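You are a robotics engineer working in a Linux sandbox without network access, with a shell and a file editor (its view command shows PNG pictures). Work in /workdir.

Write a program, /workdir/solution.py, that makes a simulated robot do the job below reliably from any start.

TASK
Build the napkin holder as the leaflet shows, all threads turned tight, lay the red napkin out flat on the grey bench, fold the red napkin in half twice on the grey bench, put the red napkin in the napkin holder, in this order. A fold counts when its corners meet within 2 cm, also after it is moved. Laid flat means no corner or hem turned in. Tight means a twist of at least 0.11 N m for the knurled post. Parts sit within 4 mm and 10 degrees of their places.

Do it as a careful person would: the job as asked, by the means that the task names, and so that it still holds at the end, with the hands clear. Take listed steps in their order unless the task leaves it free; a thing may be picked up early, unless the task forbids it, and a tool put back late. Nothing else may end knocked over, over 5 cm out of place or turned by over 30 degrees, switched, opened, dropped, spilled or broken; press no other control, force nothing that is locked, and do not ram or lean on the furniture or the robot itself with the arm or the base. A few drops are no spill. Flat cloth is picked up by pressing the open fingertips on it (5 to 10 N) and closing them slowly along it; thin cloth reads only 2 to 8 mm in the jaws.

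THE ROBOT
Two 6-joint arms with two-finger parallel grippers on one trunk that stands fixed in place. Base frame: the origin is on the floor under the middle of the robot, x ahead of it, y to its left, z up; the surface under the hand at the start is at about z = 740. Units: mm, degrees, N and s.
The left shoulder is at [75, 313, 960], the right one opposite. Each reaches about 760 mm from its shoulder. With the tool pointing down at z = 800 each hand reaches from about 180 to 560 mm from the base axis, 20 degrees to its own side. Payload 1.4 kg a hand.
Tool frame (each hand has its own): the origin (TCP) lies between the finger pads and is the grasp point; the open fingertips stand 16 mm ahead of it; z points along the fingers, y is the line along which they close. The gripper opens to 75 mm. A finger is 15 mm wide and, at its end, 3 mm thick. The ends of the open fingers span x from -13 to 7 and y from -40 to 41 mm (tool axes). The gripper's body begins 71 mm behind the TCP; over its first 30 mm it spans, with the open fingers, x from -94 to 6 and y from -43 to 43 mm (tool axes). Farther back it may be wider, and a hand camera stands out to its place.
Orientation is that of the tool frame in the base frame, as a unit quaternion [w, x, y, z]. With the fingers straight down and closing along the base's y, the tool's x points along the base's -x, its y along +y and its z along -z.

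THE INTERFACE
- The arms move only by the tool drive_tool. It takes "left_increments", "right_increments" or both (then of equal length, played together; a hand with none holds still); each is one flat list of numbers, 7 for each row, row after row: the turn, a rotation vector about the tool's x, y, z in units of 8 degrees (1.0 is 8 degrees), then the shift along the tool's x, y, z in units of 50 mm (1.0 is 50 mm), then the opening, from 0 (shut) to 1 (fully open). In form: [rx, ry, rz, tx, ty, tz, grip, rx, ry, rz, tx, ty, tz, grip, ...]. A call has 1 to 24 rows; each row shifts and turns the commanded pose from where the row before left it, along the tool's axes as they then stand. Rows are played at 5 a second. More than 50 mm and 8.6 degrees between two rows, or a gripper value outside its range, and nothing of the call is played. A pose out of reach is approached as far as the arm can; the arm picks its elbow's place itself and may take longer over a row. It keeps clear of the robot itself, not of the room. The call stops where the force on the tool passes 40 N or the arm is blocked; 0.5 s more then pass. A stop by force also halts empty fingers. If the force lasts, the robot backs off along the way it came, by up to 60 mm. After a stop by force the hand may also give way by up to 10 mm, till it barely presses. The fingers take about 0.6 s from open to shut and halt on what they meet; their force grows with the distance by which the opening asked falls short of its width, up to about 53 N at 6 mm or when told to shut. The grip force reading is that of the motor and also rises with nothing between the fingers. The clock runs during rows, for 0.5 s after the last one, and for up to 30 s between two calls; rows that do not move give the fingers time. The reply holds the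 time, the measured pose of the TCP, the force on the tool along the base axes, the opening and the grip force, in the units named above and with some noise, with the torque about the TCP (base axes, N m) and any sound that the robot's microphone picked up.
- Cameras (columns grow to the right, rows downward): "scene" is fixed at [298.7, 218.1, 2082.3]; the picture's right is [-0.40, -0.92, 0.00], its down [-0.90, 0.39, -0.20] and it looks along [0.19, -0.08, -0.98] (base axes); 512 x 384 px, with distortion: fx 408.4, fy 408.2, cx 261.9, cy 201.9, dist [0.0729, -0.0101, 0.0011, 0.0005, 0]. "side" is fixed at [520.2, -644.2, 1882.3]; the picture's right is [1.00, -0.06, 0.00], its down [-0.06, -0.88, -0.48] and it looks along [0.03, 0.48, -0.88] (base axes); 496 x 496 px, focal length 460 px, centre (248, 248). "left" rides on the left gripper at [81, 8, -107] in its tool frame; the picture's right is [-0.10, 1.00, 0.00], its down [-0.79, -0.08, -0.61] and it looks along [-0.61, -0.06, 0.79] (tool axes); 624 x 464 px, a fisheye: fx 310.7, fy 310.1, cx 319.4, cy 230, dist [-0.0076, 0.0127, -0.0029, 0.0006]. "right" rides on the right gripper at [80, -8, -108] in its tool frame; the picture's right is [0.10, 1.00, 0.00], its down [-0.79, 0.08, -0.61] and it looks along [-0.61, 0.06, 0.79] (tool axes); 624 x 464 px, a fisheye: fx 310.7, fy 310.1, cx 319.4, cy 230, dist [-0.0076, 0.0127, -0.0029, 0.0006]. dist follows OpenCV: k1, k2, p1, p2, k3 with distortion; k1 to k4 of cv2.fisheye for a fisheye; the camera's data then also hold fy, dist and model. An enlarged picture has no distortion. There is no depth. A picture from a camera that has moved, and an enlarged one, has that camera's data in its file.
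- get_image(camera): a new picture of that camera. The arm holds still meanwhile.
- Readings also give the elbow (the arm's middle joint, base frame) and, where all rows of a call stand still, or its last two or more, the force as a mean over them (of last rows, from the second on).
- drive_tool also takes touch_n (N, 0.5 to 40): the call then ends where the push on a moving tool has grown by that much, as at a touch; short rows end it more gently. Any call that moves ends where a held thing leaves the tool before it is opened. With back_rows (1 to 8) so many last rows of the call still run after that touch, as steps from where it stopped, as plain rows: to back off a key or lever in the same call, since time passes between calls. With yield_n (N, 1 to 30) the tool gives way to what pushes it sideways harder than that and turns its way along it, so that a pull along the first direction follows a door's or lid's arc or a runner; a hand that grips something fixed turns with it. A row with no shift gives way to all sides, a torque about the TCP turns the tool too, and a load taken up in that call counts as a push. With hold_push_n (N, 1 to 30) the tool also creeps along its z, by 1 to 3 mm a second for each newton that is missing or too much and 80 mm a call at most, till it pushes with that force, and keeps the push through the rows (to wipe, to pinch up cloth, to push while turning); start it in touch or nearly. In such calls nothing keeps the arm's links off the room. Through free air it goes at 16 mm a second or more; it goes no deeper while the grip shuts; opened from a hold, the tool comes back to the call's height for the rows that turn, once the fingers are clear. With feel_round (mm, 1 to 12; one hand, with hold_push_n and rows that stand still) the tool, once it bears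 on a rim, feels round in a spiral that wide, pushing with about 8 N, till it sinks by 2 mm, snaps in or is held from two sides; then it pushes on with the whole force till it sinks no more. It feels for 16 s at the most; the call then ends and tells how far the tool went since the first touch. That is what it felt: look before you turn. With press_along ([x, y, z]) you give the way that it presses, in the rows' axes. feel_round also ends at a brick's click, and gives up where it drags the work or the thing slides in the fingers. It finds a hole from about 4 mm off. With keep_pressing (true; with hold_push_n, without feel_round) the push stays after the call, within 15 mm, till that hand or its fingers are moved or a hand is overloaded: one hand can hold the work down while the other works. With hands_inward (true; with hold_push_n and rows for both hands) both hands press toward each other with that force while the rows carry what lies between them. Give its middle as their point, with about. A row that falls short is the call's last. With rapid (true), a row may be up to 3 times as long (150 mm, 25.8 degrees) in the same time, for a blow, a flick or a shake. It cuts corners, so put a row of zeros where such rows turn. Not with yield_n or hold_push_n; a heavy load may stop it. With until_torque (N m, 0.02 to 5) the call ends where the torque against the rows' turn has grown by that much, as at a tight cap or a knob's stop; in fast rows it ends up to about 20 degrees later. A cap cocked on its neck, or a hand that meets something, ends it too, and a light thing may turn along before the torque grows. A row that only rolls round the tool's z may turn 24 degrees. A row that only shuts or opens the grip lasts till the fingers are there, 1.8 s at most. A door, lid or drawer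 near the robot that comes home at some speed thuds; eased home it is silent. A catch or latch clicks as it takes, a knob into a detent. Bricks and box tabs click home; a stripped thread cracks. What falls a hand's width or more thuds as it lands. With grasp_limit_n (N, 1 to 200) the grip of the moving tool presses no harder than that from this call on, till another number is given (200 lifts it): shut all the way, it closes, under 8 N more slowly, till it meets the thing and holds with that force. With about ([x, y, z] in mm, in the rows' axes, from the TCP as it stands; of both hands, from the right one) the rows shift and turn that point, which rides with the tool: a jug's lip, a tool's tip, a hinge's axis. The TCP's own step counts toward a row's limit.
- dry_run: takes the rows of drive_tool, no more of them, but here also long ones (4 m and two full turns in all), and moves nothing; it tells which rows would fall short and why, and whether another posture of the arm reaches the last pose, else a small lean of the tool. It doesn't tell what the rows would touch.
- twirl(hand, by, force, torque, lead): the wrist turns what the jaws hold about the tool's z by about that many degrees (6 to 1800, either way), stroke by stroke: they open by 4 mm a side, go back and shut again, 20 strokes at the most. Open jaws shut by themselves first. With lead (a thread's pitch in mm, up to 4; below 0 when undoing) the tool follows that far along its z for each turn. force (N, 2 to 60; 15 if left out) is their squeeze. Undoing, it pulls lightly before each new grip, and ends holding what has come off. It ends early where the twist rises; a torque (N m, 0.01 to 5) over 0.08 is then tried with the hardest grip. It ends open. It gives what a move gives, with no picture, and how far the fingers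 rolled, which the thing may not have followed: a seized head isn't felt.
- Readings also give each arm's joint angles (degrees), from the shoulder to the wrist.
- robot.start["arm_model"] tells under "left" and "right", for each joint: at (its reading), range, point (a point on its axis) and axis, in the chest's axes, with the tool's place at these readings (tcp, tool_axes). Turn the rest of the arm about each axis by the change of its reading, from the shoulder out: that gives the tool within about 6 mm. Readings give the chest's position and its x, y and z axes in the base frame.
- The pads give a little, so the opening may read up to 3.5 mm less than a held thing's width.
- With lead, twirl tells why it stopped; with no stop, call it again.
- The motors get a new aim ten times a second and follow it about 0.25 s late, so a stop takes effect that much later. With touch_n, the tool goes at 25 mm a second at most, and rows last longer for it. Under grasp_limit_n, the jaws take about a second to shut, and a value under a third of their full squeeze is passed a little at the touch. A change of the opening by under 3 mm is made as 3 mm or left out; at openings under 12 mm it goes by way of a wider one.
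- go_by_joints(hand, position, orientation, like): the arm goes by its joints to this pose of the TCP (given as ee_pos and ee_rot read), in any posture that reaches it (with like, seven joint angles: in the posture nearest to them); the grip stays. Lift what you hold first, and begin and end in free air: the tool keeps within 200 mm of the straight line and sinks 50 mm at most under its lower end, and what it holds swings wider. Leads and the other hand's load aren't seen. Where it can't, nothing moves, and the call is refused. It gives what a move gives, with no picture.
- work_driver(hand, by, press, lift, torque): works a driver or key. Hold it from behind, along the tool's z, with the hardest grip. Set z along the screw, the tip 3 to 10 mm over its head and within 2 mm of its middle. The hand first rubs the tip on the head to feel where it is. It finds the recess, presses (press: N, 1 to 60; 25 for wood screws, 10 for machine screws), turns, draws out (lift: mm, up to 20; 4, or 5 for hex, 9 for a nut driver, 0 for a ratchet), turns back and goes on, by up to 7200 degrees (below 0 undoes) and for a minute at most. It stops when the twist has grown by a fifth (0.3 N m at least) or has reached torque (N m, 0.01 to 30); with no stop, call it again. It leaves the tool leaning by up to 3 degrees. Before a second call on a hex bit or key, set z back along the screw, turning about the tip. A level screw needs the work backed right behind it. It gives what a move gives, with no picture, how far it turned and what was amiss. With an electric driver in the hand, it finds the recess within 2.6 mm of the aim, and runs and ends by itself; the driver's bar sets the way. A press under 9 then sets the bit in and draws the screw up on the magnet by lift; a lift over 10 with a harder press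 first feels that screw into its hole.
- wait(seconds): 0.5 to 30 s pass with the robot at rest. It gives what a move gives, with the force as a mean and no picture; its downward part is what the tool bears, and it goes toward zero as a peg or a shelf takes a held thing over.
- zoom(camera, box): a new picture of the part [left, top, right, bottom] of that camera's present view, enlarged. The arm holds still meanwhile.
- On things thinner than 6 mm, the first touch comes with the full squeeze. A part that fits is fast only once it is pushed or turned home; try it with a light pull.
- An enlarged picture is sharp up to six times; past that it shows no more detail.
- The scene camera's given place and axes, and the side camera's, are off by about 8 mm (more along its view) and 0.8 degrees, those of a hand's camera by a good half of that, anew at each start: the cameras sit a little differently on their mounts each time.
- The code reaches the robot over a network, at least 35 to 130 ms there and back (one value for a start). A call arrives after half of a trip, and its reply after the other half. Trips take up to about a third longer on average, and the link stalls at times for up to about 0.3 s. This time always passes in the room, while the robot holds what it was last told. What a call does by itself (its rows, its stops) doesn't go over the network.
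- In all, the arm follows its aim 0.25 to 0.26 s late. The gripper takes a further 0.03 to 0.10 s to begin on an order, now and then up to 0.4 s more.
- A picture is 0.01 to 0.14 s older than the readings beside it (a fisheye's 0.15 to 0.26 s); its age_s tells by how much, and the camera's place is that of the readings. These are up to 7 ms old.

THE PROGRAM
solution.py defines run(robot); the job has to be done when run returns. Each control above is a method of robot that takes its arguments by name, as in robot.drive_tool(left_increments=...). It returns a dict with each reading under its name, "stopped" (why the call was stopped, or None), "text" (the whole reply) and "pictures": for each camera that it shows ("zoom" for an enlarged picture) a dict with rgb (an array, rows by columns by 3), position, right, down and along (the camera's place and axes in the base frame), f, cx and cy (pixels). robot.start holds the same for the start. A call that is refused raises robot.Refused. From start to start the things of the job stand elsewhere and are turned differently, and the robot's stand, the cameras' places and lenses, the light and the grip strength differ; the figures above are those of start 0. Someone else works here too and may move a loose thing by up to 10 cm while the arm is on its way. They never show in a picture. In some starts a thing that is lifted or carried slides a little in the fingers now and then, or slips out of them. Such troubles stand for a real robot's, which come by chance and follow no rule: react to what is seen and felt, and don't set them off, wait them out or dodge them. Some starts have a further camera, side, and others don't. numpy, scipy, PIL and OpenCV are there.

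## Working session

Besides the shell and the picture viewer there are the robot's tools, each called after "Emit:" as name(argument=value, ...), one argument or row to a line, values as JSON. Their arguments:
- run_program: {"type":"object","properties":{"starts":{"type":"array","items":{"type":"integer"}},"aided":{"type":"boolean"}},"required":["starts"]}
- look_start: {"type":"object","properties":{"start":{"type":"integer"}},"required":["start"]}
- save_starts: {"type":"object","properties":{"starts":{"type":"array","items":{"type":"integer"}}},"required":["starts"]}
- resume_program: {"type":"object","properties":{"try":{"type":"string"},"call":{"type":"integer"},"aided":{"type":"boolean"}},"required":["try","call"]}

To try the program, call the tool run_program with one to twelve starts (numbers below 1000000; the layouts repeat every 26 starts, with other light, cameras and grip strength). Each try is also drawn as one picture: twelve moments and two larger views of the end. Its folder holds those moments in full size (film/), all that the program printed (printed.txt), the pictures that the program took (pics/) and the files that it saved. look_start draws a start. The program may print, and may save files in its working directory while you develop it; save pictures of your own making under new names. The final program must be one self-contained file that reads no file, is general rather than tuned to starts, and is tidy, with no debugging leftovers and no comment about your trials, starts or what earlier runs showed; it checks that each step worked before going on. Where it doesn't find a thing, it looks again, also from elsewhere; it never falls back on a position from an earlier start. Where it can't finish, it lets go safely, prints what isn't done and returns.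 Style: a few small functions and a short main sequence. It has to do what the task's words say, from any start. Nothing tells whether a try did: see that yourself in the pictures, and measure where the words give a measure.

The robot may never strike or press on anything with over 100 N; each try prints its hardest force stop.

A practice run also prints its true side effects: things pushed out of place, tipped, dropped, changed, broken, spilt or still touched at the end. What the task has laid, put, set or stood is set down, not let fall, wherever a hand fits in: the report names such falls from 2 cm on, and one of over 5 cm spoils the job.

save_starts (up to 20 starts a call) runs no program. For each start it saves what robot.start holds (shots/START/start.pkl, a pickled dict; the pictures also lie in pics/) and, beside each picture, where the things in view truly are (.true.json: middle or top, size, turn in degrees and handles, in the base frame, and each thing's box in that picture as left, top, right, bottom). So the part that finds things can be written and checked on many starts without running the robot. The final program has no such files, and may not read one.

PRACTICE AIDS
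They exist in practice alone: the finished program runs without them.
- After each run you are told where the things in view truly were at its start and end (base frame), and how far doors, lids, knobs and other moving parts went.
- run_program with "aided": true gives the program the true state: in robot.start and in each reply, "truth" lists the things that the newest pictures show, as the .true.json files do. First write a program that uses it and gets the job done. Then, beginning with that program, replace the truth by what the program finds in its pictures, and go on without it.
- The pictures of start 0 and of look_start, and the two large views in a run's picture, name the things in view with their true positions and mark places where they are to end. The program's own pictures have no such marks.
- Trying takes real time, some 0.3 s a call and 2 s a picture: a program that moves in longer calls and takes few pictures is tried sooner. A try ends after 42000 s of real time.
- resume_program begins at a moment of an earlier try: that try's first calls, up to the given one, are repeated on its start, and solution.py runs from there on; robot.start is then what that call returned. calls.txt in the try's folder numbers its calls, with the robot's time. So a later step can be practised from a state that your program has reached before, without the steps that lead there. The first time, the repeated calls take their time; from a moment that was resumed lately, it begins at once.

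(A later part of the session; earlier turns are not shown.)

Emit:
run_program(
  starts=[54,55,63,80,81,89,106,107,115,132,133,141],
  aided=true,
)

```text
start 54: the program ran to its end; ended at 1649 s after 1018 calls; force stops 0; side effects: none; picture: runs/155_start54/film.png
truly, at the start (base frame, mm): napkin holder middle [501.0, -301.0, 752.0], turned -152.0 degrees; name plate middle [334.0, 392.0, 769.0], turned -69.0 degrees; wire rail middle [491.0, 491.0, 778.0], turned -69.0 degrees; knurled post middle [388.0, 492.0, 757.0], turned -115.0 degrees; wire rail middle [517.0, 426.0, 778.0], turned -69.0 degrees; knurled post middle [673.0, 387.0, 751.0], turned 4.0 degrees; red napkin middle [492.0, 147.0, 760.0], its own corners [[519.0, 202.0, 741.0], [597.0, 111.0, 741.0], [521.0, 47.0, 741.0], [347.0, 227.0, 741.0]], 24% lying open; grey bench top [648.0, 80.0, 740.0], turned -90.0 degrees; napkin holder top [501.0, -301.0, 752.0], turned -152.0 degrees; rail board middle [453.0, 439.0, 755.0], turned -69.0 degrees
truly, at the end (base frame, mm): napkin holder middle [501.0, -301.0, 752.0], turned -152.0 degrees; name plate middle [334.0, 392.0, 769.0], turned -69.0 degrees; wire rail middle [491.0, 491.0, 778.0], turned -69.0 degrees; knurled post middle [388.0, 492.0, 757.0], turned -115.0 degrees; wire rail middle [517.0, 426.0, 778.0], turned -69.0 degrees; knurled post middle [673.0, 387.0, 751.0], turned 4.0 degrees; red napkin middle [439.0, 91.0, 744.0], its own corners [[535.0, 270.0, 742.0], [521.0, -93.0, 755.0], [259.0, -82.0, 746.0], [279.0, 283.0, 745.0]], 79% lying open; grey bench top [648.0, 80.0, 740.0], turned -90.0 degrees; napkin holder top [501.0, -301.0, 752.0], turned -152.0 degrees; rail board middle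 [453.0, 439.0, 755.0], turned -69.0 degrees; teal t-shirt middle [882.0, 250.0, 781.0], its own corners (two of the hem, then the upper outer ends) [[838.0, 114.0, 742.0], [863.0, 250.0, 741.0], [959.0, 164.0, 743.0], [803.0, 180.0, 741.0]], the middle of its top edge [891.0, 389.0, 749.0], 13% lying open; leaflet middle [884.0, -216.0, 873.0], turned -79.0 degrees

start 55: the program ran to its end; ended at 1469 s after 1261 calls; force stops 0; side effects: napkin on the floor; picture: runs/155_start55/film.png
truly, at the start (base frame, mm): napkin holder middle [508.0, -368.0, 752.0], turned 42.0 degrees; name plate middle [340.0, 391.0, 769.0], turned -103.0 degrees; wire rail middle [527.0, 383.0, 778.0], turned -103.0 degrees; knurled post middle [647.0, 407.0, 751.0], turned 43.0 degrees; wire rail middle [510.0, 315.0, 778.0], turned -103.0 degrees; knurled post middle [386.0, 378.0, 760.0], turned -58.0 degrees; red napkin middle [506.0, -6.0, 759.0], its own corners [[539.0, 16.0, 741.0], [593.0, -76.0, 742.0], [491.0, -103.0, 741.0], [377.0, 105.0, 741.0]], 24% lying open; grey bench top [648.0, -20.0, 740.0], turned -90.0 degrees; napkin holder top [508.0, -368.0, 752.0], turned 42.0 degrees; rail board middle [465.0, 361.0, 755.0], turned -103.0 degrees
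truly, at the end (base frame, mm): napkin holder middle [508.0, -368.0, 752.0], turned 42.0 degrees; name plate middle [340.0, 391.0, 769.0], turned -103.0 degrees; wire rail middle [527.0, 383.0, 778.0], turned -103.0 degrees; knurled post middle [647.0, 407.0, 751.0], turned 43.0 degrees; wire rail middle [510.0, 315.0, 778.0], turned -103.0 degrees; knurled post middle [386.0, 378.0, 760.0], turned -58.0 degrees; red napkin middle [174.0, -488.0, 10.0], its own corners [[113.0, -489.0, 3.0], [132.0, -500.0, 1.0], [293.0, -386.0, 1.0], [291.0, -399.0, 5.0]], 28% lying open; grey bench top [648.0, -20.0, 740.0], turned -90.0 degrees; napkin holder top [508.0, -368.0, 752.0], turned 42.0 degrees; rail board middle [465.0, 361.0, 755.0], turned -103.0 degrees

start 63: the program ran to its end; ended at 1479 s after 921 calls; force stops 0; side effects: none; picture: runs/155_start63/film.png
truly, at the start (base frame, mm): napkin holder middle [503.0, -443.0, 752.0], turned 88.0 degrees; name plate middle [421.0, 345.0, 769.0], turned -110.0 degrees; wire rail middle [605.0, 315.0, 778.0], turned -110.0 degrees; knurled post middle [527.0, 320.0, 760.0], turned 72.0 degrees; wire rail middle [581.0, 249.0, 778.0], turned -110.0 degrees; knurled post middle [341.0, 263.0, 751.0], turned 38.0 degrees; red napkin middle [532.0, -27.0, 758.0], its own corners [[565.0, 5.0, 741.0], [623.0, -92.0, 744.0], [531.0, -133.0, 741.0], [401.0, 71.0, 741.0]], 27% lying open; grey bench top [698.0, -120.0, 740.0], turned -90.0 degrees; napkin holder top [503.0, -443.0, 752.0], turned 88.0 degrees; rail board middle [542.0, 301.0, 755.0], turned -110.0 degrees
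truly, at the end (base frame, mm): napkin holder middle [503.0, -443.0, 752.0], turned 88.0 degrees; name plate middle [421.0, 345.0, 769.0], turned -110.0 degrees; wire rail middle [605.0, 315.0, 778.0], turned -110.0 degrees; knurled post middle [527.0, 320.0, 760.0], turned 72.0 degrees; wire rail middle [581.0, 249.0, 778.0], turned -110.0 degrees; knurled post middle [328.0, 251.0, 751.0], turned 34.0 degrees; red napkin middle [543.0, -51.0, 750.0], its own corners [[594.0, -150.0, 745.0], [574.0, 59.0, 741.0], [351.0, 51.0, 746.0], [457.0, -36.0, 743.0]], 38% lying open; grey bench top [698.0, -120.0, 740.0], turned -90.0 degrees; napkin holder top [503.0, -443.0, 752.0], turned 88.0 degrees; rail board middle [542.0, 301.0, 755.0], turned -110.0 degrees; teal t-shirt middle [932.0, 50.0, 781.0], its own corners (two of the hem, then the upper outer ends) [[888.0, -86.0, 742.0], [913.0, 50.0, 741.0], [1009.0, -36.0, 743.0], [853.0, -20.0, 741.0]], the middle of its top edge [941.0, 189.0, 749.0], 13% lying open; leaflet middle [882.0, -457.0, 873.0], turned -72.0 degrees

start 80: the program ran to its end; ended at 1392 s after 867 calls; force stops 0; side effects: none; picture: runs/155_start80/film.png
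truly, at the start (base frame, mm): napkin holder middle [501.0, -301.0, 752.0], turned -152.0 degrees; name plate middle [334.0, 392.0, 769.0], turned -69.0 degrees; wire rail middle [491.0, 491.0, 778.0], turned -69.0 degrees; knurled post middle [388.0, 492.0, 757.0], turned -115.0 degrees; wire rail middle [517.0, 426.0, 778.0], turned -69.0 degrees; knurled post middle [673.0, 387.0, 751.0], turned 4.0 degrees; red napkin middle [492.0, 147.0, 760.0], its own corners [[519.0, 202.0, 741.0], [597.0, 111.0, 741.0], [521.0, 47.0, 741.0], [347.0, 227.0, 741.0]], 24% lying open; grey bench top [648.0, 80.0, 740.0], turned -90.0 degrees; napkin holder top [501.0, -301.0, 752.0], turned -152.0 degrees; rail board middle [453.0, 439.0, 755.0], turned -69.0 degrees
truly, at the end (base frame, mm): napkin holder middle [501.0, -301.0, 752.0], turned -152.0 degrees; name plate middle [334.0, 392.0, 769.0], turned -69.0 degrees; wire rail middle [491.0, 491.0, 778.0], turned -69.0 degrees; knurled post middle [388.0, 492.0, 757.0], turned -115.0 degrees; wire rail middle [517.0, 426.0, 778.0], turned -69.0 degrees; knurled post middle [673.0, 387.0, 751.0], turned 4.0 degrees; red napkin middle [548.0, 124.0, 754.0], its own corners [[551.0, 208.0, 751.0], [567.0, 38.0, 741.0], [602.0, 236.0, 763.0], [557.0, 221.0, 748.0]], 19% lying open; grey bench top [648.0, 80.0, 740.0], turned -90.0 degrees; napkin holder top [501.0, -301.0, 752.0], turned -152.0 degrees; rail board middle [453.0, 439.0, 755.0], turned -69.0 degrees; teal t-shirt middle [882.0, 250.0, 781.0], its own corners (two of the hem, then the upper outer ends) [[838.0, 114.0, 742.0], [863.0, 250.0, 741.0], [959.0, 164.0, 743.0], [803.0, 180.0, 741.0]], the middle of its top edge [891.0, 389.0, 749.0], 13% lying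 open; leaflet middle [884.0, -216.0, 873.0], turned -79.0 degrees

start 81: the program ran to its end; ended at 1467 s after 962 calls; force stops 2, the hardest at 48 N; side effects: napkin is still touched; picture: runs/155_start81/film.png
truly, at the start (base frame, mm): napkin holder middle [508.0, -368.0, 752.0], turned 42.0 degrees; name plate middle [340.0, 391.0, 769.0], turned -103.0 degrees; wire rail middle [527.0, 383.0, 778.0], turned -103.0 degrees; knurled post middle [647.0, 407.0, 751.0], turned 43.0 degrees; wire rail middle [510.0, 315.0, 778.0], turned -103.0 degrees; knurled post middle [386.0, 378.0, 760.0], turned -58.0 degrees; red napkin middle [506.0, -6.0, 759.0], its own corners [[539.0, 16.0, 741.0], [593.0, -76.0, 742.0], [491.0, -103.0, 741.0], [377.0, 105.0, 741.0]], 24% lying open; grey bench top [648.0, -20.0, 740.0], turned -90.0 degrees; napkin holder top [508.0, -368.0, 752.0], turned 42.0 degrees; rail board middle [465.0, 361.0, 755.0], turned -103.0 degrees
truly, at the end (base frame, mm): napkin holder middle [508.0, -368.0, 752.0], turned 42.0 degrees; name plate middle [340.0, 391.0, 769.0], turned -103.0 degrees; wire rail middle [527.0, 383.0, 778.0], turned -103.0 degrees; knurled post middle [647.0, 407.0, 751.0], turned 43.0 degrees; wire rail middle [510.0, 315.0, 778.0], turned -103.0 degrees; knurled post middle [386.0, 378.0, 760.0], turned -58.0 degrees; red napkin middle [392.0, 34.0, 742.0], its own corners [[480.0, 221.0, 746.0], [480.0, -150.0, 741.0], [465.0, -157.0, 741.0], [485.0, 214.0, 745.0]], 49% lying open; grey bench top [648.0, -20.0, 740.0], turned -90.0 degrees; napkin holder top [508.0, -368.0, 752.0], turned 42.0 degrees; rail board middle [465.0, 361.0, 755.0], turned -103.0 degrees

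start 89: the program ran to its end; ended at 1414 s after 820 calls; force stops 2, the hardest at 49 N; side effects: none; picture: runs/155_start89/film.png
truly, at the start (base frame, mm): napkin holder middle [503.0, -443.0, 752.0], turned 88.0 degrees; name plate middle [421.0, 345.0, 769.0], turned -110.0 degrees; wire rail middle [605.0, 315.0, 778.0], turned -110.0 degrees; knurled post middle [527.0, 320.0, 760.0], turned 72.0 degrees; wire rail middle [581.0, 249.0, 778.0], turned -110.0 degrees; knurled post middle [341.0, 263.0, 751.0], turned 38.0 degrees; red napkin middle [532.0, -27.0, 758.0], its own corners [[565.0, 5.0, 741.0], [623.0, -92.0, 744.0], [531.0, -133.0, 741.0], [401.0, 71.0, 741.0]], 27% lying open; grey bench top [698.0, -120.0, 740.0], turned -90.0 degrees; napkin holder top [503.0, -443.0, 752.0], turned 88.0 degrees; rail board middle [542.0, 301.0, 755.0], turned -110.0 degrees
truly, at the end (base frame, mm): napkin holder middle [503.0, -443.0, 752.0], turned 88.0 degrees; name plate middle [421.0, 345.0, 769.0], turned -110.0 degrees; wire rail middle [605.0, 315.0, 778.0], turned -110.0 degrees; knurled post middle [527.0, 320.0, 760.0], turned 72.0 degrees; wire rail middle [581.0, 249.0, 778.0], turned -110.0 degrees; knurled post middle [331.0, 252.0, 751.0], turned 29.0 degrees; red napkin middle [602.0, -5.0, 753.0], its own corners [[569.0, 85.0, 765.0], [492.0, -32.0, 747.0], [592.0, -194.0, 750.0], [558.0, 96.0, 760.0]], 22% lying open; grey bench top [698.0, -120.0, 740.0], turned -90.0 degrees; napkin holder top [503.0, -443.0, 752.0], turned 88.0 degrees; rail board middle [542.0, 301.0, 755.0], turned -110.0 degrees; teal t-shirt middle [932.0, 50.0, 781.0], its own corners (two of the hem, then the upper outer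 ends) [[888.0, -86.0, 742.0], [913.0, 50.0, 741.0], [1009.0, -36.0, 743.0], [853.0, -20.0, 741.0]], the middle of its top edge [941.0, 189.0, 749.0], 13% lying open; leaflet middle [882.0, -457.0, 873.0], turned -72.0 degrees

start 106: the program ran to its end; ended at 1559 s after 913 calls; force stops 0; side effects: none; picture: runs/155_start106/film.png
truly, at the start (base frame, mm): napkin holder middle [501.0, -301.0, 752.0], turned -152.0 degrees; name plate middle [334.0, 392.0, 769.0], turned -69.0 degrees; wire rail middle [491.0, 491.0, 778.0], turned -69.0 degrees; knurled post middle [388.0, 492.0, 757.0], turned -115.0 degrees; wire rail middle [517.0, 426.0, 778.0], turned -69.0 degrees; knurled post middle [673.0, 387.0, 751.0], turned 4.0 degrees; red napkin middle [492.0, 147.0, 760.0], its own corners [[519.0, 202.0, 741.0], [597.0, 111.0, 741.0], [521.0, 47.0, 741.0], [347.0, 227.0, 741.0]], 24% lying open; grey bench top [648.0, 80.0, 740.0], turned -90.0 degrees; napkin holder top [501.0, -301.0, 752.0], turned -152.0 degrees; rail board middle [453.0, 439.0, 755.0], turned -69.0 degrees
truly, at the end (base frame, mm): napkin holder middle [501.0, -301.0, 752.0], turned -152.0 degrees; name plate middle [334.0, 392.0, 769.0], turned -69.0 degrees; wire rail middle [491.0, 491.0, 778.0], turned -69.0 degrees; knurled post middle [388.0, 492.0, 757.0], turned -115.0 degrees; wire rail middle [517.0, 426.0, 778.0], turned -69.0 degrees; knurled post middle [673.0, 387.0, 751.0], turned 4.0 degrees; red napkin middle [446.0, 55.0, 752.0], its own corners [[479.0, -2.0, 741.0], [498.0, 161.0, 740.0], [516.0, 181.0, 744.0], [571.0, -12.0, 741.0]], 32% lying open; grey bench top [648.0, 80.0, 740.0], turned -90.0 degrees; napkin holder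 top [501.0, -301.0, 752.0], turned -152.0 degrees; rail board middle [453.0, 439.0, 755.0], turned -69.0 degrees

start 107: the program ran to its end; ended at 1539 s after 1002 calls; force stops 0; side effects: napkin is still touched; picture: runs/155_start107/film.png
truly, at the start (base frame, mm): napkin holder middle [508.0, -368.0, 752.0], turned 42.0 degrees; name plate middle [340.0, 391.0, 769.0], turned -103.0 degrees; wire rail middle [527.0, 383.0, 778.0], turned -103.0 degrees; knurled post middle [647.0, 407.0, 751.0], turned 43.0 degrees; wire rail middle [510.0, 315.0, 778.0], turned -103.0 degrees; knurled post middle [386.0, 378.0, 760.0], turned -58.0 degrees; red napkin middle [506.0, -6.0, 759.0], its own corners [[539.0, 16.0, 741.0], [593.0, -76.0, 742.0], [491.0, -103.0, 741.0], [377.0, 105.0, 741.0]], 24% lying open; grey bench top [648.0, -20.0, 740.0], turned -90.0 degrees; napkin holder top [508.0, -368.0, 752.0], turned 42.0 degrees; rail board middle [465.0, 361.0, 755.0], turned -103.0 degrees
truly, at the end (base frame, mm): napkin holder middle [508.0, -368.0, 752.0], turned 42.0 degrees; name plate middle [340.0, 391.0, 769.0], turned -103.0 degrees; wire rail middle [527.0, 383.0, 778.0], turned -103.0 degrees; knurled post middle [647.0, 407.0, 751.0], turned 43.0 degrees; wire rail middle [510.0, 315.0, 778.0], turned -103.0 degrees; knurled post middle [386.0, 378.0, 760.0], turned -58.0 degrees; red napkin middle [441.0, 20.0, 743.0], its own corners [[640.0, 20.0, 741.0], [322.0, 170.0, 745.0], [310.0, 172.0, 742.0], [636.0, 21.0, 741.0]], 46% lying open; grey bench top [648.0, -20.0, 740.0], turned -90.0 degrees; napkin holder top [508.0, -368.0, 752.0], turned 42.0 degrees; rail board middle [465.0, 361.0, 755.0],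 turned -103.0 degrees; teal t-shirt middle [882.0, 150.0, 781.0], its own corners (two of the hem, then the upper outer ends) [[838.0, 14.0, 742.0], [863.0, 150.0, 741.0], [959.0, 64.0, 743.0], [803.0, 80.0, 741.0]], the middle of its top edge [891.0, 289.0, 749.0], 13% lying open

start 115: the program ran to its end; ended at 1425 s after 839 calls; force stops 0; side effects: none; picture: runs/155_start115/film.png
truly, at the start (base frame, mm): napkin holder middle [503.0, -443.0, 752.0], turned 88.0 degrees; name plate middle [421.0, 345.0, 769.0], turned -110.0 degrees; wire rail middle [605.0, 315.0, 778.0], turned -110.0 degrees; knurled post middle [527.0, 320.0, 760.0], turned 72.0 degrees; wire rail middle [581.0, 249.0, 778.0], turned -110.0 degrees; knurled post middle [341.0, 263.0, 751.0], turned 38.0 degrees; red napkin middle [532.0, -27.0, 758.0], its own corners [[565.0, 5.0, 741.0], [623.0, -92.0, 744.0], [531.0, -133.0, 741.0], [401.0, 71.0, 741.0]], 27% lying open; grey bench top [698.0, -120.0, 740.0], turned -90.0 degrees; napkin holder top [503.0, -443.0, 752.0], turned 88.0 degrees; rail board middle [542.0, 301.0, 755.0], turned -110.0 degrees
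truly, at the end (base frame, mm): napkin holder middle [503.0, -443.0, 752.0], turned 88.0 degrees; name plate middle [421.0, 345.0, 769.0], turned -110.0 degrees; wire rail middle [605.0, 315.0, 778.0], turned -110.0 degrees; knurled post middle [527.0, 320.0, 760.0], turned 72.0 degrees; wire rail middle [581.0, 249.0, 778.0], turned -110.0 degrees; knurled post middle [341.0, 263.0, 751.0], turned 38.0 degrees; red napkin middle [620.0, -41.0, 757.0], its own corners [[641.0, 70.0, 741.0], [631.0, -3.0, 741.0], [693.0, -56.0, 746.0], [684.0, 38.0, 753.0]], 16% lying open; grey bench top [698.0, -120.0, 740.0], turned -90.0 degrees; napkin holder top [503.0, -443.0, 752.0], turned 88.0 degrees; rail board middle [542.0, 301.0, 755.0], turned -110.0 degrees; teal t-shirt middle [932.0, 50.0, 781.0], its own corners (two of the hem, then the upper outer ends) [[888.0, -86.0, 742.0], [913.0, 50.0, 741.0], [1009.0, -36.0, 743.0], [853.0, -20.0, 741.0]], the middle of its top edge [941.0, 189.0, 749.0], 13% lying open; leaflet middle [882.0, -457.0, 873.0], turned -72.0 degrees

start 132: the program ran to its end; ended at 1505 s after 930 calls; force stops 0; side effects: none; picture: runs/155_start132/film.png
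truly, at the start (base frame, mm): napkin holder middle [501.0, -301.0, 752.0], turned -152.0 degrees; name plate middle [334.0, 392.0, 769.0], turned -69.0 degrees; wire rail middle [491.0, 491.0, 778.0], turned -69.0 degrees; knurled post middle [388.0, 492.0, 757.0], turned -115.0 degrees; wire rail middle [517.0, 426.0, 778.0], turned -69.0 degrees; knurled post middle [673.0, 387.0, 751.0], turned 4.0 degrees; red napkin middle [492.0, 147.0, 760.0], its own corners [[519.0, 202.0, 741.0], [597.0, 111.0, 741.0], [521.0, 47.0, 741.0], [347.0, 227.0, 741.0]], 24% lying open; grey bench top [648.0, 80.0, 740.0], turned -90.0 degrees; napkin holder top [501.0, -301.0, 752.0], turned -152.0 degrees; rail board middle [453.0, 439.0, 755.0], turned -69.0 degrees
truly, at the end (base frame, mm): napkin holder middle [501.0, -301.0, 752.0], turned -152.0 degrees; name plate middle [334.0, 392.0, 769.0], turned -69.0 degrees; wire rail middle [491.0, 491.0, 778.0], turned -69.0 degrees; knurled post middle [388.0, 492.0, 757.0], turned -115.0 degrees; wire rail middle [517.0, 426.0, 778.0], turned -69.0 degrees; knurled post middle [673.0, 387.0, 751.0], turned 4.0 degrees; red napkin middle [459.0, 103.0, 742.0], its own corners [[278.0, 290.0, 741.0], [273.0, -84.0, 742.0], [644.0, -80.0, 745.0], [640.0, 285.0, 741.0]], 98% lying open; grey bench top [648.0, 80.0, 740.0], turned -90.0 degrees; napkin holder top [501.0, -301.0, 752.0], turned -152.0 degrees; rail board middle [453.0, 439.0, 755.0], turned -69.0 degrees

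start 133: the program ran to its end; ended at 1441 s after 887 calls; force stops 0; side effects: none; picture: runs/155_start133/film.png
truly, at the start (base frame, mm): napkin holder middle [508.0, -368.0, 752.0], turned 42.0 degrees; name plate middle [340.0, 391.0, 769.0], turned -103.0 degrees; wire rail middle [527.0, 383.0, 778.0], turned -103.0 degrees; knurled post middle [647.0, 407.0, 751.0], turned 43.0 degrees; wire rail middle [510.0, 315.0, 778.0], turned -103.0 degrees; knurled post middle [386.0, 378.0, 760.0], turned -58.0 degrees; red napkin middle [506.0, -6.0, 759.0], its own corners [[539.0, 16.0, 741.0], [593.0, -76.0, 742.0], [491.0, -103.0, 741.0], [377.0, 105.0, 741.0]], 24% lying open; grey bench top [648.0, -20.0, 740.0], turned -90.0 degrees; napkin holder top [508.0, -368.0, 752.0], turned 42.0 degrees; rail board middle [465.0, 361.0, 755.0], turned -103.0 degrees
truly, at the end (base frame, mm): napkin holder middle [508.0, -368.0, 752.0], turned 42.0 degrees; name plate middle [340.0, 391.0, 769.0], turned -103.0 degrees; wire rail middle [527.0, 383.0, 778.0], turned -103.0 degrees; knurled post middle [647.0, 407.0, 751.0], turned 43.0 degrees; wire rail middle [510.0, 315.0, 778.0], turned -103.0 degrees; knurled post middle [386.0, 378.0, 760.0], turned -58.0 degrees; red napkin middle [568.0, 65.0, 760.0], its own corners [[564.0, -5.0, 743.0], [539.0, 195.0, 741.0], [518.0, -77.0, 742.0], [465.0, 48.0, 748.0]], 18% lying open; grey bench top [648.0, -20.0, 740.0], turned -90.0 degrees; napkin holder top [508.0, -368.0, 752.0], turned 42.0 degrees; rail board middle [465.0, 361.0, 755.0], turned -103.0 degrees; teal t-shirt middle [882.0, 150.0, 781.0], its own corners (two of the hem, then the upper outer ends) [[838.0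, 14.0, 742.0], [863.0, 150.0, 741.0], [959.0, 64.0, 743.0], [803.0, 80.0, 741.0]], the middle of its top edge [891.0, 289.0, 749.0], 13% lying open; leaflet middle [873.0, -332.0, 873.0], turned -89.0 degrees

start 141: the program ran to its end; ended at 1509 s after 853 calls; force stops 0; side effects: nh post1 on the floor; picture: runs/155_start141/film.png
truly, at the start (base frame, mm): napkin holder middle [503.0, -443.0, 752.0], turned 88.0 degrees; name plate middle [421.0, 345.0, 769.0], turned -110.0 degrees; wire rail middle [605.0, 315.0, 778.0], turned -110.0 degrees; knurled post middle [527.0, 320.0, 760.0], turned 72.0 degrees; wire rail middle [581.0, 249.0, 778.0], turned -110.0 degrees; knurled post middle [341.0, 263.0, 751.0], turned 38.0 degrees; red napkin middle [532.0, -27.0, 758.0], its own corners [[565.0, 5.0, 741.0], [623.0, -92.0, 744.0], [531.0, -133.0, 741.0], [401.0, 71.0, 741.0]], 27% lying open; grey bench top [698.0, -120.0, 740.0], turned -90.0 degrees; napkin holder top [503.0, -443.0, 752.0], turned 88.0 degrees; rail board middle [542.0, 301.0, 755.0], turned -110.0 degrees
truly, at the end (base frame, mm): napkin holder middle [503.0, -443.0, 752.0], turned 88.0 degrees; name plate middle [421.0, 345.0, 769.0], turned -110.0 degrees; wire rail middle [605.0, 315.0, 778.0], turned -110.0 degrees; knurled post middle [527.0, 320.0, 760.0], turned 72.0 degrees; wire rail middle [581.0, 249.0, 778.0], turned -110.0 degrees; red napkin middle [491.0, -8.0, 745.0], its own corners [[310.0, 146.0, 753.0], [348.0, -205.0, 744.0], [588.0, -156.0, 744.0], [529.0, 48.0, 751.0]], 71% lying open; grey bench top [698.0, -120.0, 740.0], turned -90.0 degrees; napkin holder top [503.0, -443.0, 752.0], turned 88.0 degrees; rail board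 middle [542.0, 301.0, 755.0], turned -110.0 degrees; teal t-shirt middle [932.0, 50.0, 781.0], its own corners (two of the hem, then the upper outer ends) [[888.0, -86.0, 742.0], [913.0, 50.0, 741.0], [1009.0, -36.0, 743.0], [853.0, -20.0, 741.0]], the middle of its top edge [941.0, 189.0, 749.0], 13% lying open; leaflet middle [882.0, -457.0, 873.0], turned -72.0 degrees
```

```bash
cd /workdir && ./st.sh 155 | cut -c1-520
```

```text
15:07
106: 1:24 r 2:69 H 3:93 s 4:92 s 5:88 s 6:87 H 7:88 s 8:88 s 9:88 s 10:88 H 11:87 s 12:89 s 13:89 s 14:89 r 15:70 H 16:98 FLAT27 17:98 F 18:(1,9) b2,1,3 C 19:(1,9) b2,2,3 D 20:(1,9) b2,1,3 A 21:(1,9) b2,2,3 22:(1,9) T 23:(1,9) b2,2,3 st5 24:(1,9) F 25:(23,24) {square} 26:(23,24) r 27:19 r 28:27 r 29:49 r 30:46 r 31:60 r 32:78 H 33:95 FLAT55 34:95 F 35:(8,11) b-0,1,0 D 36:(8,11) b-0,0,0 A 37:(8,11) b0,1,-0 B 38:(8,11) b-0,1,0 39:(8,11) T 40:(8,8) b1,0,1 st5 41:(8,8) F END | 66min
107: 1:24 r 2:72 H 3:99 FLAT8 4:99 F 5:(1,2) b1,0,0 D 6:(1,2) b1,-0,1 A 7:(1,2) b0,-0,0 B 8:(1,2) b1,-0,0 9:(1,2) T 10:(1,2) b2,1,1 st5 11:(1,2) F 12:(6,11) {square} 13:(6,11) r 14:22 r 15:16 r 16:19 r 17:37 r 18:24 r 19:46 r 20:32 r 21:74 r 22:52 H 23:97 FLAT49 24:97 F 25:(4,9) b2,1,1 A 26:(4,9) b2,1,2 B 27:(4,9) b2,1,2 28:(4,9) R [a pinch did not take] 29:(5,9) R [a pinch did not take] 30:(4,9) R [a pinch did not take] 31:(4,9) R [a pinch did not take] 32:(5,10) R [a pinch did not take] {I could not relay} 33:(5,
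115: 1:27 r 2:44 r 3:37 r 4:40 r 5:26 r [a pinch did not take] 6:27 r [a pinch did not take] 7:28 r [a pinch did not take] 8:28 r [a pinch did not take] 9:28 r [a pinch did not take] 10:28 r [a pinch did not take] 11:28 r [a pinch did not take] 12:28 r [a pinch did not take] 13:28 r [a pinch did not take] 14:28 r [a pinch did not take] 15:28 r 16:27 r 17:55 r 18:32 r 19:75 r 20:78 r 21:82 r 22:81 H 23:97 FLAT52 24:97 F 25:(6,16) b0,0,-1 A 26:(6,16) b0,1,-1 B 27:(6,16) b1,1,-1 C 28:(6,16) b0,1,-1 29:(6,16) T 30:(5,1
132: 1:24 r 2:78 H 3:100 FLAT9 4:100 F 5:(2,8) b3,1,0 B 6:(2,8) b3,1,0 C 7:(2,8) b3,1,1 D 8:(2,8) b2,0,1 9:(2,8) T 10:(2,8) b2,1,0 st0 11:(2,8) F 12:(10,31) {square} 13:(10,31) u 14:50 r 15:49 r 16:44 r 17:77 H 18:99 FLAT34 19:99 F 20:(2,14) b1,1,2 C 21:(2,14) b1,1,2 D 22:(2,14) b1,1,2 A 23:(2,14) b1,1,2 24:(2,14) T 25:(3,13) b1,1,1 st0 26:(3,13) F 27:33 {square} 28:33 r 29:69 H 30:94 s 31:95 FLAT48 32:95 F 33:(4,6) b1,1,2 D 34:(4,6) b1,1,2 A 35:(4,6) b1,1,2 B 36:(4,6) b1,1,2 37:(4,6) T 38:(4,6) b1,2,1 st0 39:(4,6)
133: 1:24 r 2:65 H 3:92 s 4:96 FLAT10 5:96 F 6:(3,8) b1,0,-3 C 7:(3,8) b1,0,-2 D 8:(3,8) b1,0,-2 A 9:(3,8) b1,0,-2 10:(3,8) T 11:(2,8) b2,1,-2 st0 12:(2,8) F 13:(1,32) {square} 14:(1,32) r 15:43 r 16:41 r 17:41 r 18:55 r 19:55 r 20:33 r 21:60 r 22:71 r 23:74 H 24:94 s 25:99 FLAT46 26:99 F 27:(3,6) b2,2,-1 D 28:(3,6) b2,1,-1 A 29:(3,6) b2,2,-1 B 30:(3,6) b2,2,-1 31:(3,6) T 32:(5,7) b3,2,1 st0 33:(5,7) F 34:(2,31) {square} 35:(2,31) r 36:27 r 37:19 r END | 67min
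141: 1:27 r 2:38 r 3:64 r 4:67 r 5:65 r 6:67 r 7:78 H 8:100 FLAT26 9:100 F 10:(1,12) b2,0,0 D 11:(1,12) b2,0,0 A 12:(1,12) b3,0,0 B 13:(1,12) b2,0,0 14:(1,12) T 15:(0,11) b4,0,1 st0 16:(0,11) F 17:33 {square} 18:33 r 19:64 H 20:95 s 21:99 FLAT42 22:99 F 23:(6,12) b1,2,1 A 24:(6,12) b1,2,1 B 25:(6,12) b1,2,1 C 26:(6,12) b1,2,1 27:(6,12) T 28:(6,11) b1,2,3 st5 29:(6,11) F 30:(11,39) {square} 31:(11,39) r 32:31 r 33:27 r 34:33 r 35:55 r END | 67min
54: 1:24 r 2:67 H 3:99 FLAT9 4:99 F 5:(1,3) b0,1,0 A 6:(1,3) b1,1,0 B 7:(1,3) b0,1,0 C 8:(1,3) b1,1,0 9:(1,3) T 10:(2,3) b1,1,1 st0 11:(2,3) F 12:23 {square} 13:23 u 14:45 r 15:68 H 16:97 s 17:98 FLAT28 18:98 F 19:(15,22) b-1,1,0 B 20:(15,22) b0,0,0 C 21:(15,22) b-1,1,0 D 22:(15,22) b-1,1,1 23:(15,22) T 24:(16,22) b2,1,0 st0 25:(16,22) F 26:31 {square} 27:31 r 28:24 r 29:19 r 30:39 r 31:61 r 32:77 H 33:96 s 34:99 s 35:99 s 36:99 s 37:98 H 38:97 s 39:98 s 40:98 s 41:98 s 42:98 H 43:98 s 44:99 s 45:98 s 46:98 s 47:98
55: 1:24 r 2:65 H 3:93 s 4:97 FLAT8 5:97 F 6:(1,4) b3,2,1 B 7:(1,4) b3,2,1 8:(1,4) R [a pinch did not take] 9:(1,4) R [a pinch did not take] 10:(1,4) R [a pinch did not take] 11:(1,4) R [a pinch did not take] 12:(1,4) R [a pinch did not take] {I could not relay} 13:(1,4) u 14:75 H 15:93 s 16:98 FLAT22 17:98 F 18:(4,8) b1,1,2 C 19:(4,8) b1,1,2 D 20:(4,8) b1,1,2 A 21:(4,8) b1,1,2 22:(4,8) T 23:(4,7) b1,1,0 st0 24:(4,7) F 25:32 {square} 26:32 r 27:67 H 28:90 s 29:95 FLAT36 30:95 F 31:(4,6) b1,1,4 D 32:(4,6) b1,1,4 33:
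63: 1:27 r 2:27 r 3:34 r 4:39 r 5:65 r 6:78 r 7:80 r 8:81 H 9:96 s 10:97 s 11:97 FLAT28 12:97 F 13:(6,7) b-0,-1,-0 C 14:(6,7) b-0,-1,-1 D 15:(6,7) b-0,-1,-1 A 16:(6,7) b-0,-1,-0 17:(6,7) T 18:(5,7) b1,-1,-1 st0 19:(5,7) F 20:29 {square} 21:29 r 22:26 r 23:43 r 24:47 r 25:76 H 26:95 FLAT50 27:95 F 28:(3,6) b0,1,0 D 29:(3,6) b0,1,-0 A 30:(3,6) b0,1,0 B 31:(3,6) b0,1,0 32:(3,6) T 33:(4,6) b1,2,0 st0 34:(4,6) F 35:31 {square} 36:31 r 37:24 r 38:35 r END | 68min
80: 1:24 r 2:75 H 3:98 FLAT9 4:98 F 5:(1,4) b1,1,0 D 6:(1,4) b1,1,0 A 7:(1,4) b1,1,0 B 8:(1,4) b1,1,0 9:(1,4) T 10:(2,4) b2,1,1 st0 11:(2,4) F 12:21 {square} 13:21 r 14:44 r 15:50 r 16:45 r 17:56 r 18:56 r 19:51 r 20:63 r 21:68 r 22:78 H 23:99 FLAT50 24:99 F 25:(4,11) b-1,-0,-1 A 26:(4,11) b-1,-0,-1 B 27:(4,11) b-2,-0,-1 C 28:(4,11) b-2,-0,-1 29:(4,11) T 30:(3,13) b-1,-1,-1 st5 31:(3,13) F 32:(17,20) {square} 33:(17,20) H 34:28 r END | 68min
81: 1:24 r 2:68 H 3:98 FLAT9 4:98 F 5:(2,4) b-0,-0,-1 A 6:(2,4) b-0,-0,-1 B 7:(2,4) b-0,-1,-1 C 8:(2,4) b-1,-0,-1 9:(2,4) T 10:(2,3) b1,1,-1 st5 11:(2,3) F 12:34 {square} 13:34 r 14:68 r 15:74 H 16:95 s 17:96 s 18:98 FLAT27 19:98 F 20:(9,17) b0,6,8 B 21:(9,17) b0,6,8 22:(9,17) R 23:(14,19) b2,9,9 C 24:(14,19) b3,9,9 25:(14,19) no T 26:(14,17) b2,10,10 st5 27:(14,17) F [a pinch did not take] 28:(13,21) F 29:<35> R [a pinch did not take] 31:<35> R [a pinch did not take] 32:<35> R 33:28 {square} 34:28 r 35:17 r 36:42 
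89: 1:27 r 2:76 H 3:98 FLAT10 4:98 F 5:(7,8) b2,1,2 B 6:(7,8) b2,1,2 C 7:(7,8) b2,1,2 D 8:(7,8) b1,1,2 9:(7,8) T 10:(7,8) b2,2,2 st5 11:(7,8) F 12:<28> R 14:(13,17) {square} 15:(13,17) r 16:(32,44) r 17:26 r 18:48 r 19:54 r 20:57 r 21:63 r 22:73 H 23:98 FLAT47 24:98 F 25:(4,12) b1,0,-0 C 26:(4,12) b1,0,-0 D 27:(4,12) b1,0,-0 A 28:(4,12) b1,-0,0 29:(4,12) T 30:(4,12) b0,0,0 st5 31:(4,12) F 32:(14,16) {square} 33:(14,16) r 34:21 r 35:(5,33) r 36:38 r END | 67min
```

```bash
cd /workdir && ./st.sh 155 | grep -E "^(55|81|107|115|54):" | cut -c500-1000; grep -h -E "scooped|floors" runs/155_start{55,107,81,89}/log.txt | sed 's/np.float64//g; s/dict_values//; s/array//g' | cut -c1-150 | head -40; tail -12 runs/155_start55/log.txt | cut -c1-160
```

```text
uld not relay} 33:(5,10) u 34:77 H 35:96 s 36:98 FLAT59 37:98 F 38:(5,5) b0,0,1 B 39:(5,5) b0,1,1 C 40:(5,5) b0,1,1 D 41:(5,5) b0,1,1 42:(5,5) T 43:(5,5) b1,2,2 st0 44:(5,5) F [a pinch did not take] END | 71min
1 29:(6,16) T 30:(5,16) b2,2,-1 st0 31:(5,16) F 32:(32,43) {square} 33:(32,43) r 34:14 r END | 66min
45:98 s 46:98 s 47:98 r 48:82 r END | 67min
D 32:(4,6) b1,1,4 33:(4,6) R [a pinch did not take] 34:(4,6) R [a pinch did not take] 35:(4,6) R [a pinch did not take] 36:(4,6) R [a pinch did not take] 37:(4,6) R [a pinch did not take] {I could not relay} [the napkin is not in sight] [the napkin is not in sight] [the napkin is not in sight] [the napkin is not in sight] [the napkin is not in sight] [the napkin is not in sight] [the napkin is not in sight] [the napkin is not in sight] [the napkin is not in sight] [the napkin is not in sight] [th
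4:28 r 35:17 r 36:42 r 37:54 H 38:95 FLAT60 39:95 F 40:(9,16) b0,1,8 C 41:(9,16) b0,1,8 42:(9,16) R [a pinch did not take] 43:(9,16) R [a pinch did not take] 44:(9,17) R [a pinch did not take] END | 65min
   floors ([(-0.12149287493639349), (3.0355397238923842)]) [([-0.9, -0. , -0.1]), ([0.7, 0.8, 3. ])]
   scooped None [0.0, 0.0]
   floors ([(-0.0595482903189577), (2.7845035517209453)]) [([-1.2, -0.4, -0.1]), ([0.7, 0.7, 2.8])]
   scooped None [0.0, 0.0]
   floors ([(-0.44072953086242705), (2.929773004530375)]) [([ 0.7, -0.2, -0.4]), ([0.1, 0.7, 2.9])]
   scooped None [0.0, 0.0]
   floors ([(-0.13254968689238922), (2.867109896248394)]) [([-0.1, -0.1, -0.1]), ([0.3, 0. , 2.9])]
   scooped None [0.0, 0.0]
   floors ([(0.09183205823046592), (2.8797967461704275)]) [([-0.4, -0.8,  0.1]), ([-0.3, -0.5,  2.9])]
   scooped None [0.0, 0.0]
   floors ([(-0.5471183529298287), (3.0190630611081133)]) [([ 0.6, -1.1, -0.5]), ([0.1, 0.7, 3. ])]
   scooped None [0.0, 1.6]
   floors ([(-0.27556332620588364), (2.5882855483775984)]) [([-1.3,  0.6, -0.3]), ([0.3, 0.8, 2.6])]
   scooped None [0.0, 1.8]
   floors ([(-0.2570761654949365), (2.893682421932567)]) [([-1.4,  0.6, -0.3]), ([0.3, 0.4, 2.9])]
   scooped None [0.0, 1.8]
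   floors ([(-0.27624299875526503), (2.8207376614332134)]) [([-0.6, -0.9, -0.3]), ([-0.1, -0.6,  2.8])]
   scooped None [0.0, 1.8]
   floors ([(-0.20454204694351574), (2.7308477856007585)]) [([-0.1, -0.4, -0.2]), ([-0.3,  0.8,  2.7])]
   scooped None [0.0, 1.8]
   floors ([(2.204559094126239), (5.0)]) [([ 0.3, -0. ,  2.2]), ([-0. , -0.4,  5. ])]
   scooped None [0.0, 0.0]
   floors ([(2.208519132434958), (5.0)]) [([ 0.3, -0.5,  2.2]), ([1.2, 0. , 5.2])]
   scooped None [0.0, 0.0]
   floors ([(1.9691583066367002), (4.8147713545013175)]) [([ 0.4, -0.9,  2. ]), ([ 0. , -2.3,  4.8])]
   scooped None [0.0, 0.0]
   floors ([(2.153539150731831), (4.911208912449524)]) [([ 0.3, -0.4,  2.2]), ([ 0.5, -1.5,  4.9])]
   scooped None [0.0, 0.0]
   floors ([(2.1331741203484853), (5.0)]) [([0.2, 0.7, 2.1]), ([-0.2, -1.6,  5.1])]
   scooped None [0.0, 0.0]
   floors ([(2.5481768640752307), (3.8609312925085533)]) [([-0.1,  0.3,  2.5]), ([-0.3, -2.4,  3.9])]
   scooped None [1.7, 2.5]
   floors ([(2.534099381656347), (4.389243927737084)]) [([0.7, 0. , 2.5]), ([ -1.2, -12.8,   4.4])]
   scooped None [0.0, 1.7]
   floors ([(3.125729955800807), (4.380396430691121)]) [([ 0.2, -0.3,  3.1]), ([ -2.3, -10.3,   4.4])]
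   scooped stopped in row 4 (right hand): the force on the tool passed  [0.0, 1.9]
   floors ([(2.7568324625037803), (5.0)]) [([-0.4,  0.4,  2.8]), ([-0.3, -4.4,  5.2])]
   scooped None [1.5, 1.9]
   floors ([(2.4973805242525486), (3.9322008277375744)]) [([0.1, 0.5, 2.5]), ([-0. , -3.6,  3.9])]
   scooped None [1.9, 0.0]
[checkpoint lay the napkin out flat: call 1247]
   t186 0.98
   t187 1.00
STORY [the napkin is not in sight]
Trying again: the napkin is not in sight.
[checkpoint lay the napkin out flat: call 1254]
   t188 0.98
   t189 1.00
STORY [the napkin is not in sight]
Trying again: the napkin is not in sight.
STORY {I could not lay the napkin out}
STORY END
```

```bash
cd /workdir && ls runs/155_start81/*.jpg | xargs -n1 basename | tr '\n' ' '; cat dev/mont.py | head -20; cat dev/pick.py
```

```text
n04_hang_left.jpg n11_before_left.jpg n11_hang_left.jpg n11_shut_left.jpg n11_shut_right.jpg n19_hang_left.jpg n22_before_left.jpg n22_hang_left.jpg n22_shut_left.jpg n22_shut_right.jpg n27_before_left.jpg n27_shut_left.jpg n27_shut_right.jpg n28_before_left.jpg n28_hang_left.jpg n28_shut_left.jpg n28_shut_right.jpg n30_before_left.jpg n30_shut_left.jpg n30_shut_right.jpg n31_before_left.jpg n31_shut_left.jpg n31_shut_right.jpg n32_before_left.jpg n32_hang_left.jpg n32_shut_left.jpg n32_shut_right.jpg n39_hang_left.jpg n42_before_left.jpg n42_shut_left.jpg n42_shut_right.jpg n43_before_left.jpg n43_shut_left.jpg n43_shut_right.jpg n44_before_left.jpg n44_shut_left.jpg n44_shut_right.jpg t000.jpg t001.jpg t002.jpg t003.jpg t004.jpg t005.jpg t006.jpg t007.jpg t008.jpg t009.jpg t010.jpg t011.jpg t012.jpg t013.jpg t014.jpg t015.jpg t016.jpg t017.jpg t018.jpg t019.jpg t020.jpg t021.jpg t022.jpg t023.jpg t024.jpg t025.jpg t026.jpg t027.jpg t028.jpg t029.jpg t030.jpg t031.jpg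 t032.jpg t033.jpg t034.jpg t035.jpg t036.jpg t037.jpg t038.jpg t039.jpg t040.jpg t041.jpg import sys
from PIL import Image, ImageDraw
def mont(paths,out,cols=3,scale=1.0,labels=None):
    ims=[Image.open(p).convert('RGB') if isinstance(p,str) else Image.fromarray(p) for p in paths]
    ims=[i.resize((int(i.width*scale),int(i.height*scale)),Image.LANCZOS) for i in ims]
    w=max(i.width for i in ims);h=max(i.height for i in ims)
    rows=(len(ims)+cols-1)//cols
    M=Image.new('RGB',(w*cols,h*rows))
    d=ImageDraw.Draw(M)
    for k,i in enumerate(ims):
        M.paste(i,((k%cols)*w,(k//cols)*h))
        l=labels[k] if labels else (paths[k][-28:] if isinstance(paths[k],str) else str(k))
        d.text(((k%cols)*w+3,(k//cols)*h+3),l,fill=(255,255,0),stroke_width=1,stroke_fill=(0,0,0))
    M.save(out)
if __name__=='__main__':
    mont(sys.argv[4:],sys.argv[1],int(sys.argv[2]),float(sys.argv[3]))
# pick.py RUN cols size start/name[:label] ...  -> a.png (name@ = plan view)
import sys,os
from vc import *
run,cols,size=sys.argv[1],int(sys.argv[2]),int(sys.argv[3])
tiles=[]
for it in sys.argv[4:]:
    it,_,lab=it.partition(':'); s,n=it.split('/'); r=f'{run}_start{s}'; tile=np.zeros((size,size,3),np.uint8)
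    if os.path.exists(f'/workdir/runs/{r}/{n.rstrip("@")}.png'):
        if n.endswith('@'):
            c=cl(r,n[:-1]); im=drawcloth(c,c.tc,1,28); n+=' %.2f'%c.open
        else: im=np.array(Image.open(f'/workdir/runs/{r}/{n}.png').convert('RGB'))
        k=size/max(*im.shape[:2],430*('@' in n)); im=cv2.resize(im,None,fx=k,fy=k,interpolation=cv2.INTER_AREA)[:size,:size]; tile[:im.shape[0],:im.shape[1]]=im
        cv2.putText(tile,f'{s} {n} {lab}',(2,size-5),0,.45,(255,255,0),1)
    tiles.append(tile)
while len(tiles)%cols: tiles.append(np.zeros((size,size,3),np.uint8))
save('/workdir/a.png',np.vstack([np.hstack(tiles[i:i+cols]) for i in range(0,len(tiles),cols)]))
```

```bash
cd /workdir && cat > dev/jp.py <<'EOF'
# jp.py RUN cols scale crop(l,t,r,b) start/name ...
import sys,os
from PIL import Image
import numpy as np
from mont import mont
run,cols,scale,crop=sys.argv[1],int(sys.argv[2]),float(sys.argv[3]),eval(sys.argv[4])
ims=[]
for it in sys.argv[5:]:
    s,n=it.split('/'); p=f'/workdir/runs/{run}_start{s}/{n}.jpg'
    ims.append(np.array(Image.open(p).crop(crop)) if os.path.exists(p) else np.zeros((8,8,3),np.uint8))
if os.path.exists('/workdir/a.png'): os.remove('/workdir/a.png')
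mont(ims,'/workdir/a.png',cols,scale,sys.argv[5:])
EOF
./py dev/jp.py 155 4 1.3 "(190,130,450,320)" 81/n22_before_left 81/n22_shut_left 81/n22_shut_right 81/n22_hang_left 81/n30_before_left 81/n30_shut_left 81/n30_shut_right 81/n32_shut_left 55/n08_before_left 55/n08_shut_left 55/n08_shut_right 89/n13_before_left 107/n28_before_left 107/n28_shut_left 89/n13_shut_left 89/n13_shut_right
```

```text
(no output)
```

View /workdir/a.png

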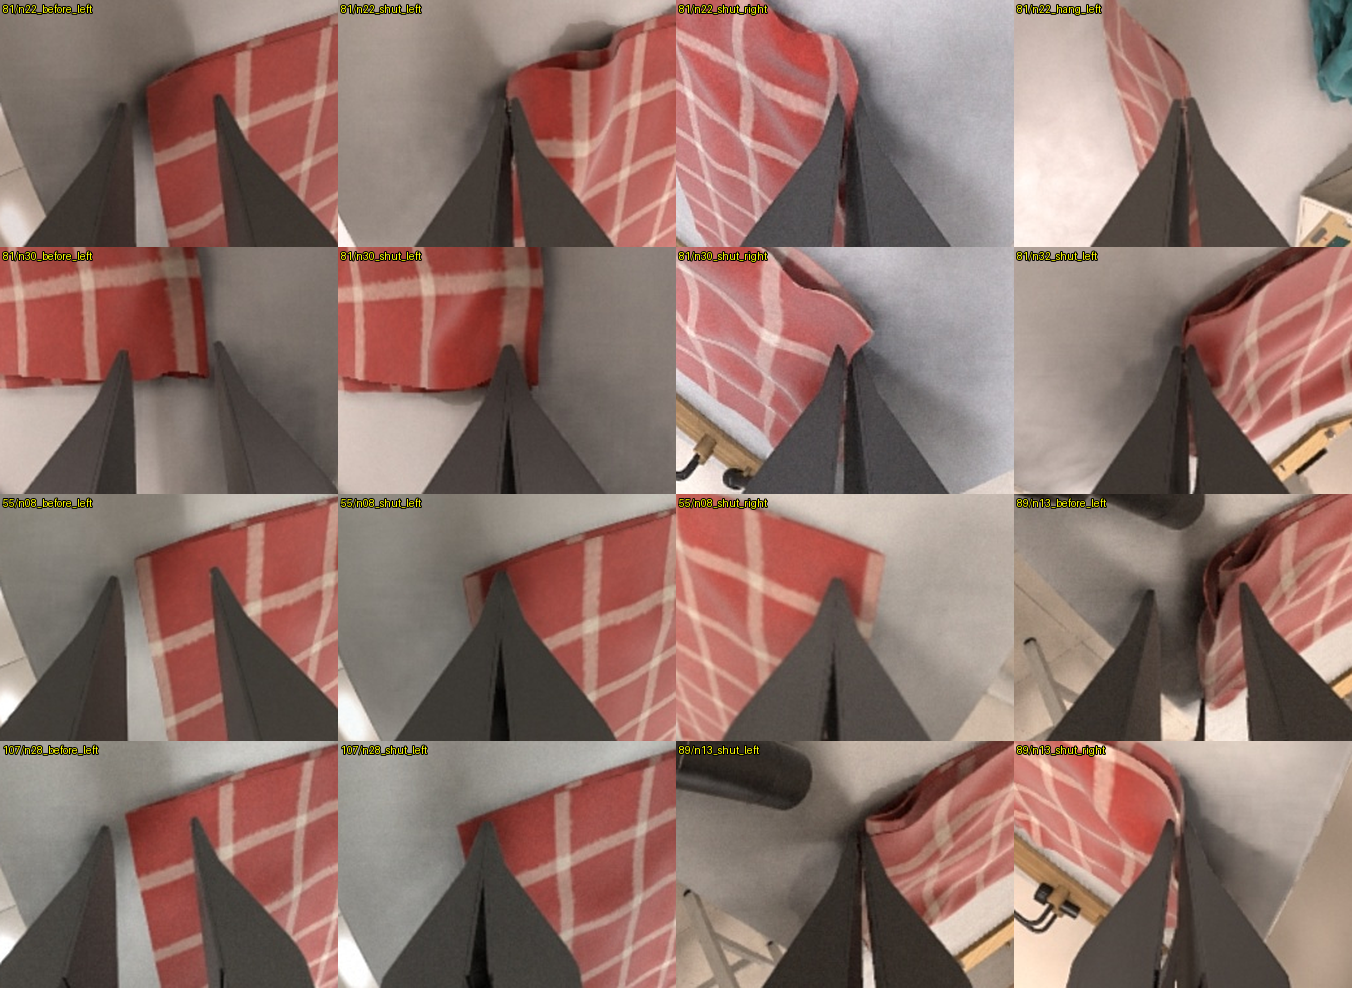

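```bash
cd /workdir && grep -n "stopped\]" runs/155_start{81,89}/log.txt | cut -c1-220; cat dev/hard.py; grep -n "FINGERTIPS =" -B3 -A12 src/*.py | cut -c1-170
```

```text
runs/155_start81/log.txt:328:   [665 stopped] stopped in row 4 (right hand): the force on the tool passed its limit at 48 N (the readings are from after the stop); the commanded pose is now the me
runs/155_start81/log.txt:329:   [666 stopped] stopped in row 3 (right hand): the force on the tool passed its limit at 40 N (the readings are from after the stop); the commanded pose is now the me
runs/155_start89/log.txt:143:   [283 stopped] stopped in row 5 (left hand): the force on the tool passed its limit at 41 N (the readings are from after the stop); the commanded pose is now the mea
runs/155_start89/log.txt:145:   [284 stopped] stopped in row 3 (left hand): the force on the tool passed its limit at 49 N (the readings are from after the stop); the commanded pose is now the mea
from util import *
import re,sys
def show(run,n,back=3):
    C=calls(run); k=max(int(x) for x in re.findall(r'call (\d+)\]',open(f'/workdir/runs/{run}/log.txt').read()) if int(x)<n)
    room=ck(run,k); rig=room.rig
    print('holder',at(room.holder),heading(room.holder[:3,0]),'board',at(room.board))
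    for i in range(n-back,n+2):
        nm,a,r=C[i]
        if 'left_ee_pos' not in r: continue
        print(i,nm,{k:(len(v)//7 if isinstance(v,list) else v) for k,v in a.items()},r.get('heard'))
        for h in rig.hands:
            h.update(r); T=h.pose
            print('    ',h.name,carry(T,FINGERTIPS),'z',T[:3,2],'x',T[:3,0],r[h.name+'_joint angles'],h.force,room.clearance(h,[T],3,other=False))
    print(C[n][2]['text'][:500])
    return room,C
if __name__=='__main__': show(sys.argv[1],int(sys.argv[2]),2)
src/a_zshapes.py-2-
src/a_zshapes.py-3-# ---------------------------------------------------------------- shapes
src/a_zshapes.py-4-
src/a_zshapes.py:5:FINGERTIPS = np.array([0.0, 0.0, 16.0])
src/a_zshapes.py-6-FINGER_TIP = np.array([[6.0, 0.3, 16], [-5.7, 0.3, 16], [6.0, 2.8, 16], [-5.7, 2.8, 16], [6.55, 0.3, 12.1], [6.55, 3.2, 12.1],
src/a_zshapes.py-7-                       [6.56, 0.3, -11.3], [6.56, 7.4, -11.3], [-26.8, 0.3, -11.3]])
src/a_zshapes.py-8-FINGER_ROOT = np.r_[FINGER_TIP[-3:], [[6.7, 5.1, -53], [6.7, 24.8, -53], [-52.4, 5.1, -44.1]]]
src/a_zshapes.py-9-
src/a_zshapes.py-10-
src/a_zshapes.py-11-def gripper(width, look=None):
src/a_zshapes.py-12-    """The hand as its own camera sees it."""
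src/a_zshapes.py-13-    fingers = [Solid((part + [0, width / 2, 0]) * [1, s, 1], look) for s in (1, -1) for part in (FINGER_TIP, FINGER_ROOT)]
src/a_zshapes.py-14-    return fingers + [Solid(box((-60, 10), (-width / 2 - 32, width / 2 + 32), (-100, -52)))]
src/a_zshapes.py-15-
src/a_zshapes.py-16-
src/a_zshapes.py-17-BENCH_SIZE = np.array([790.0, 1190.0])
```

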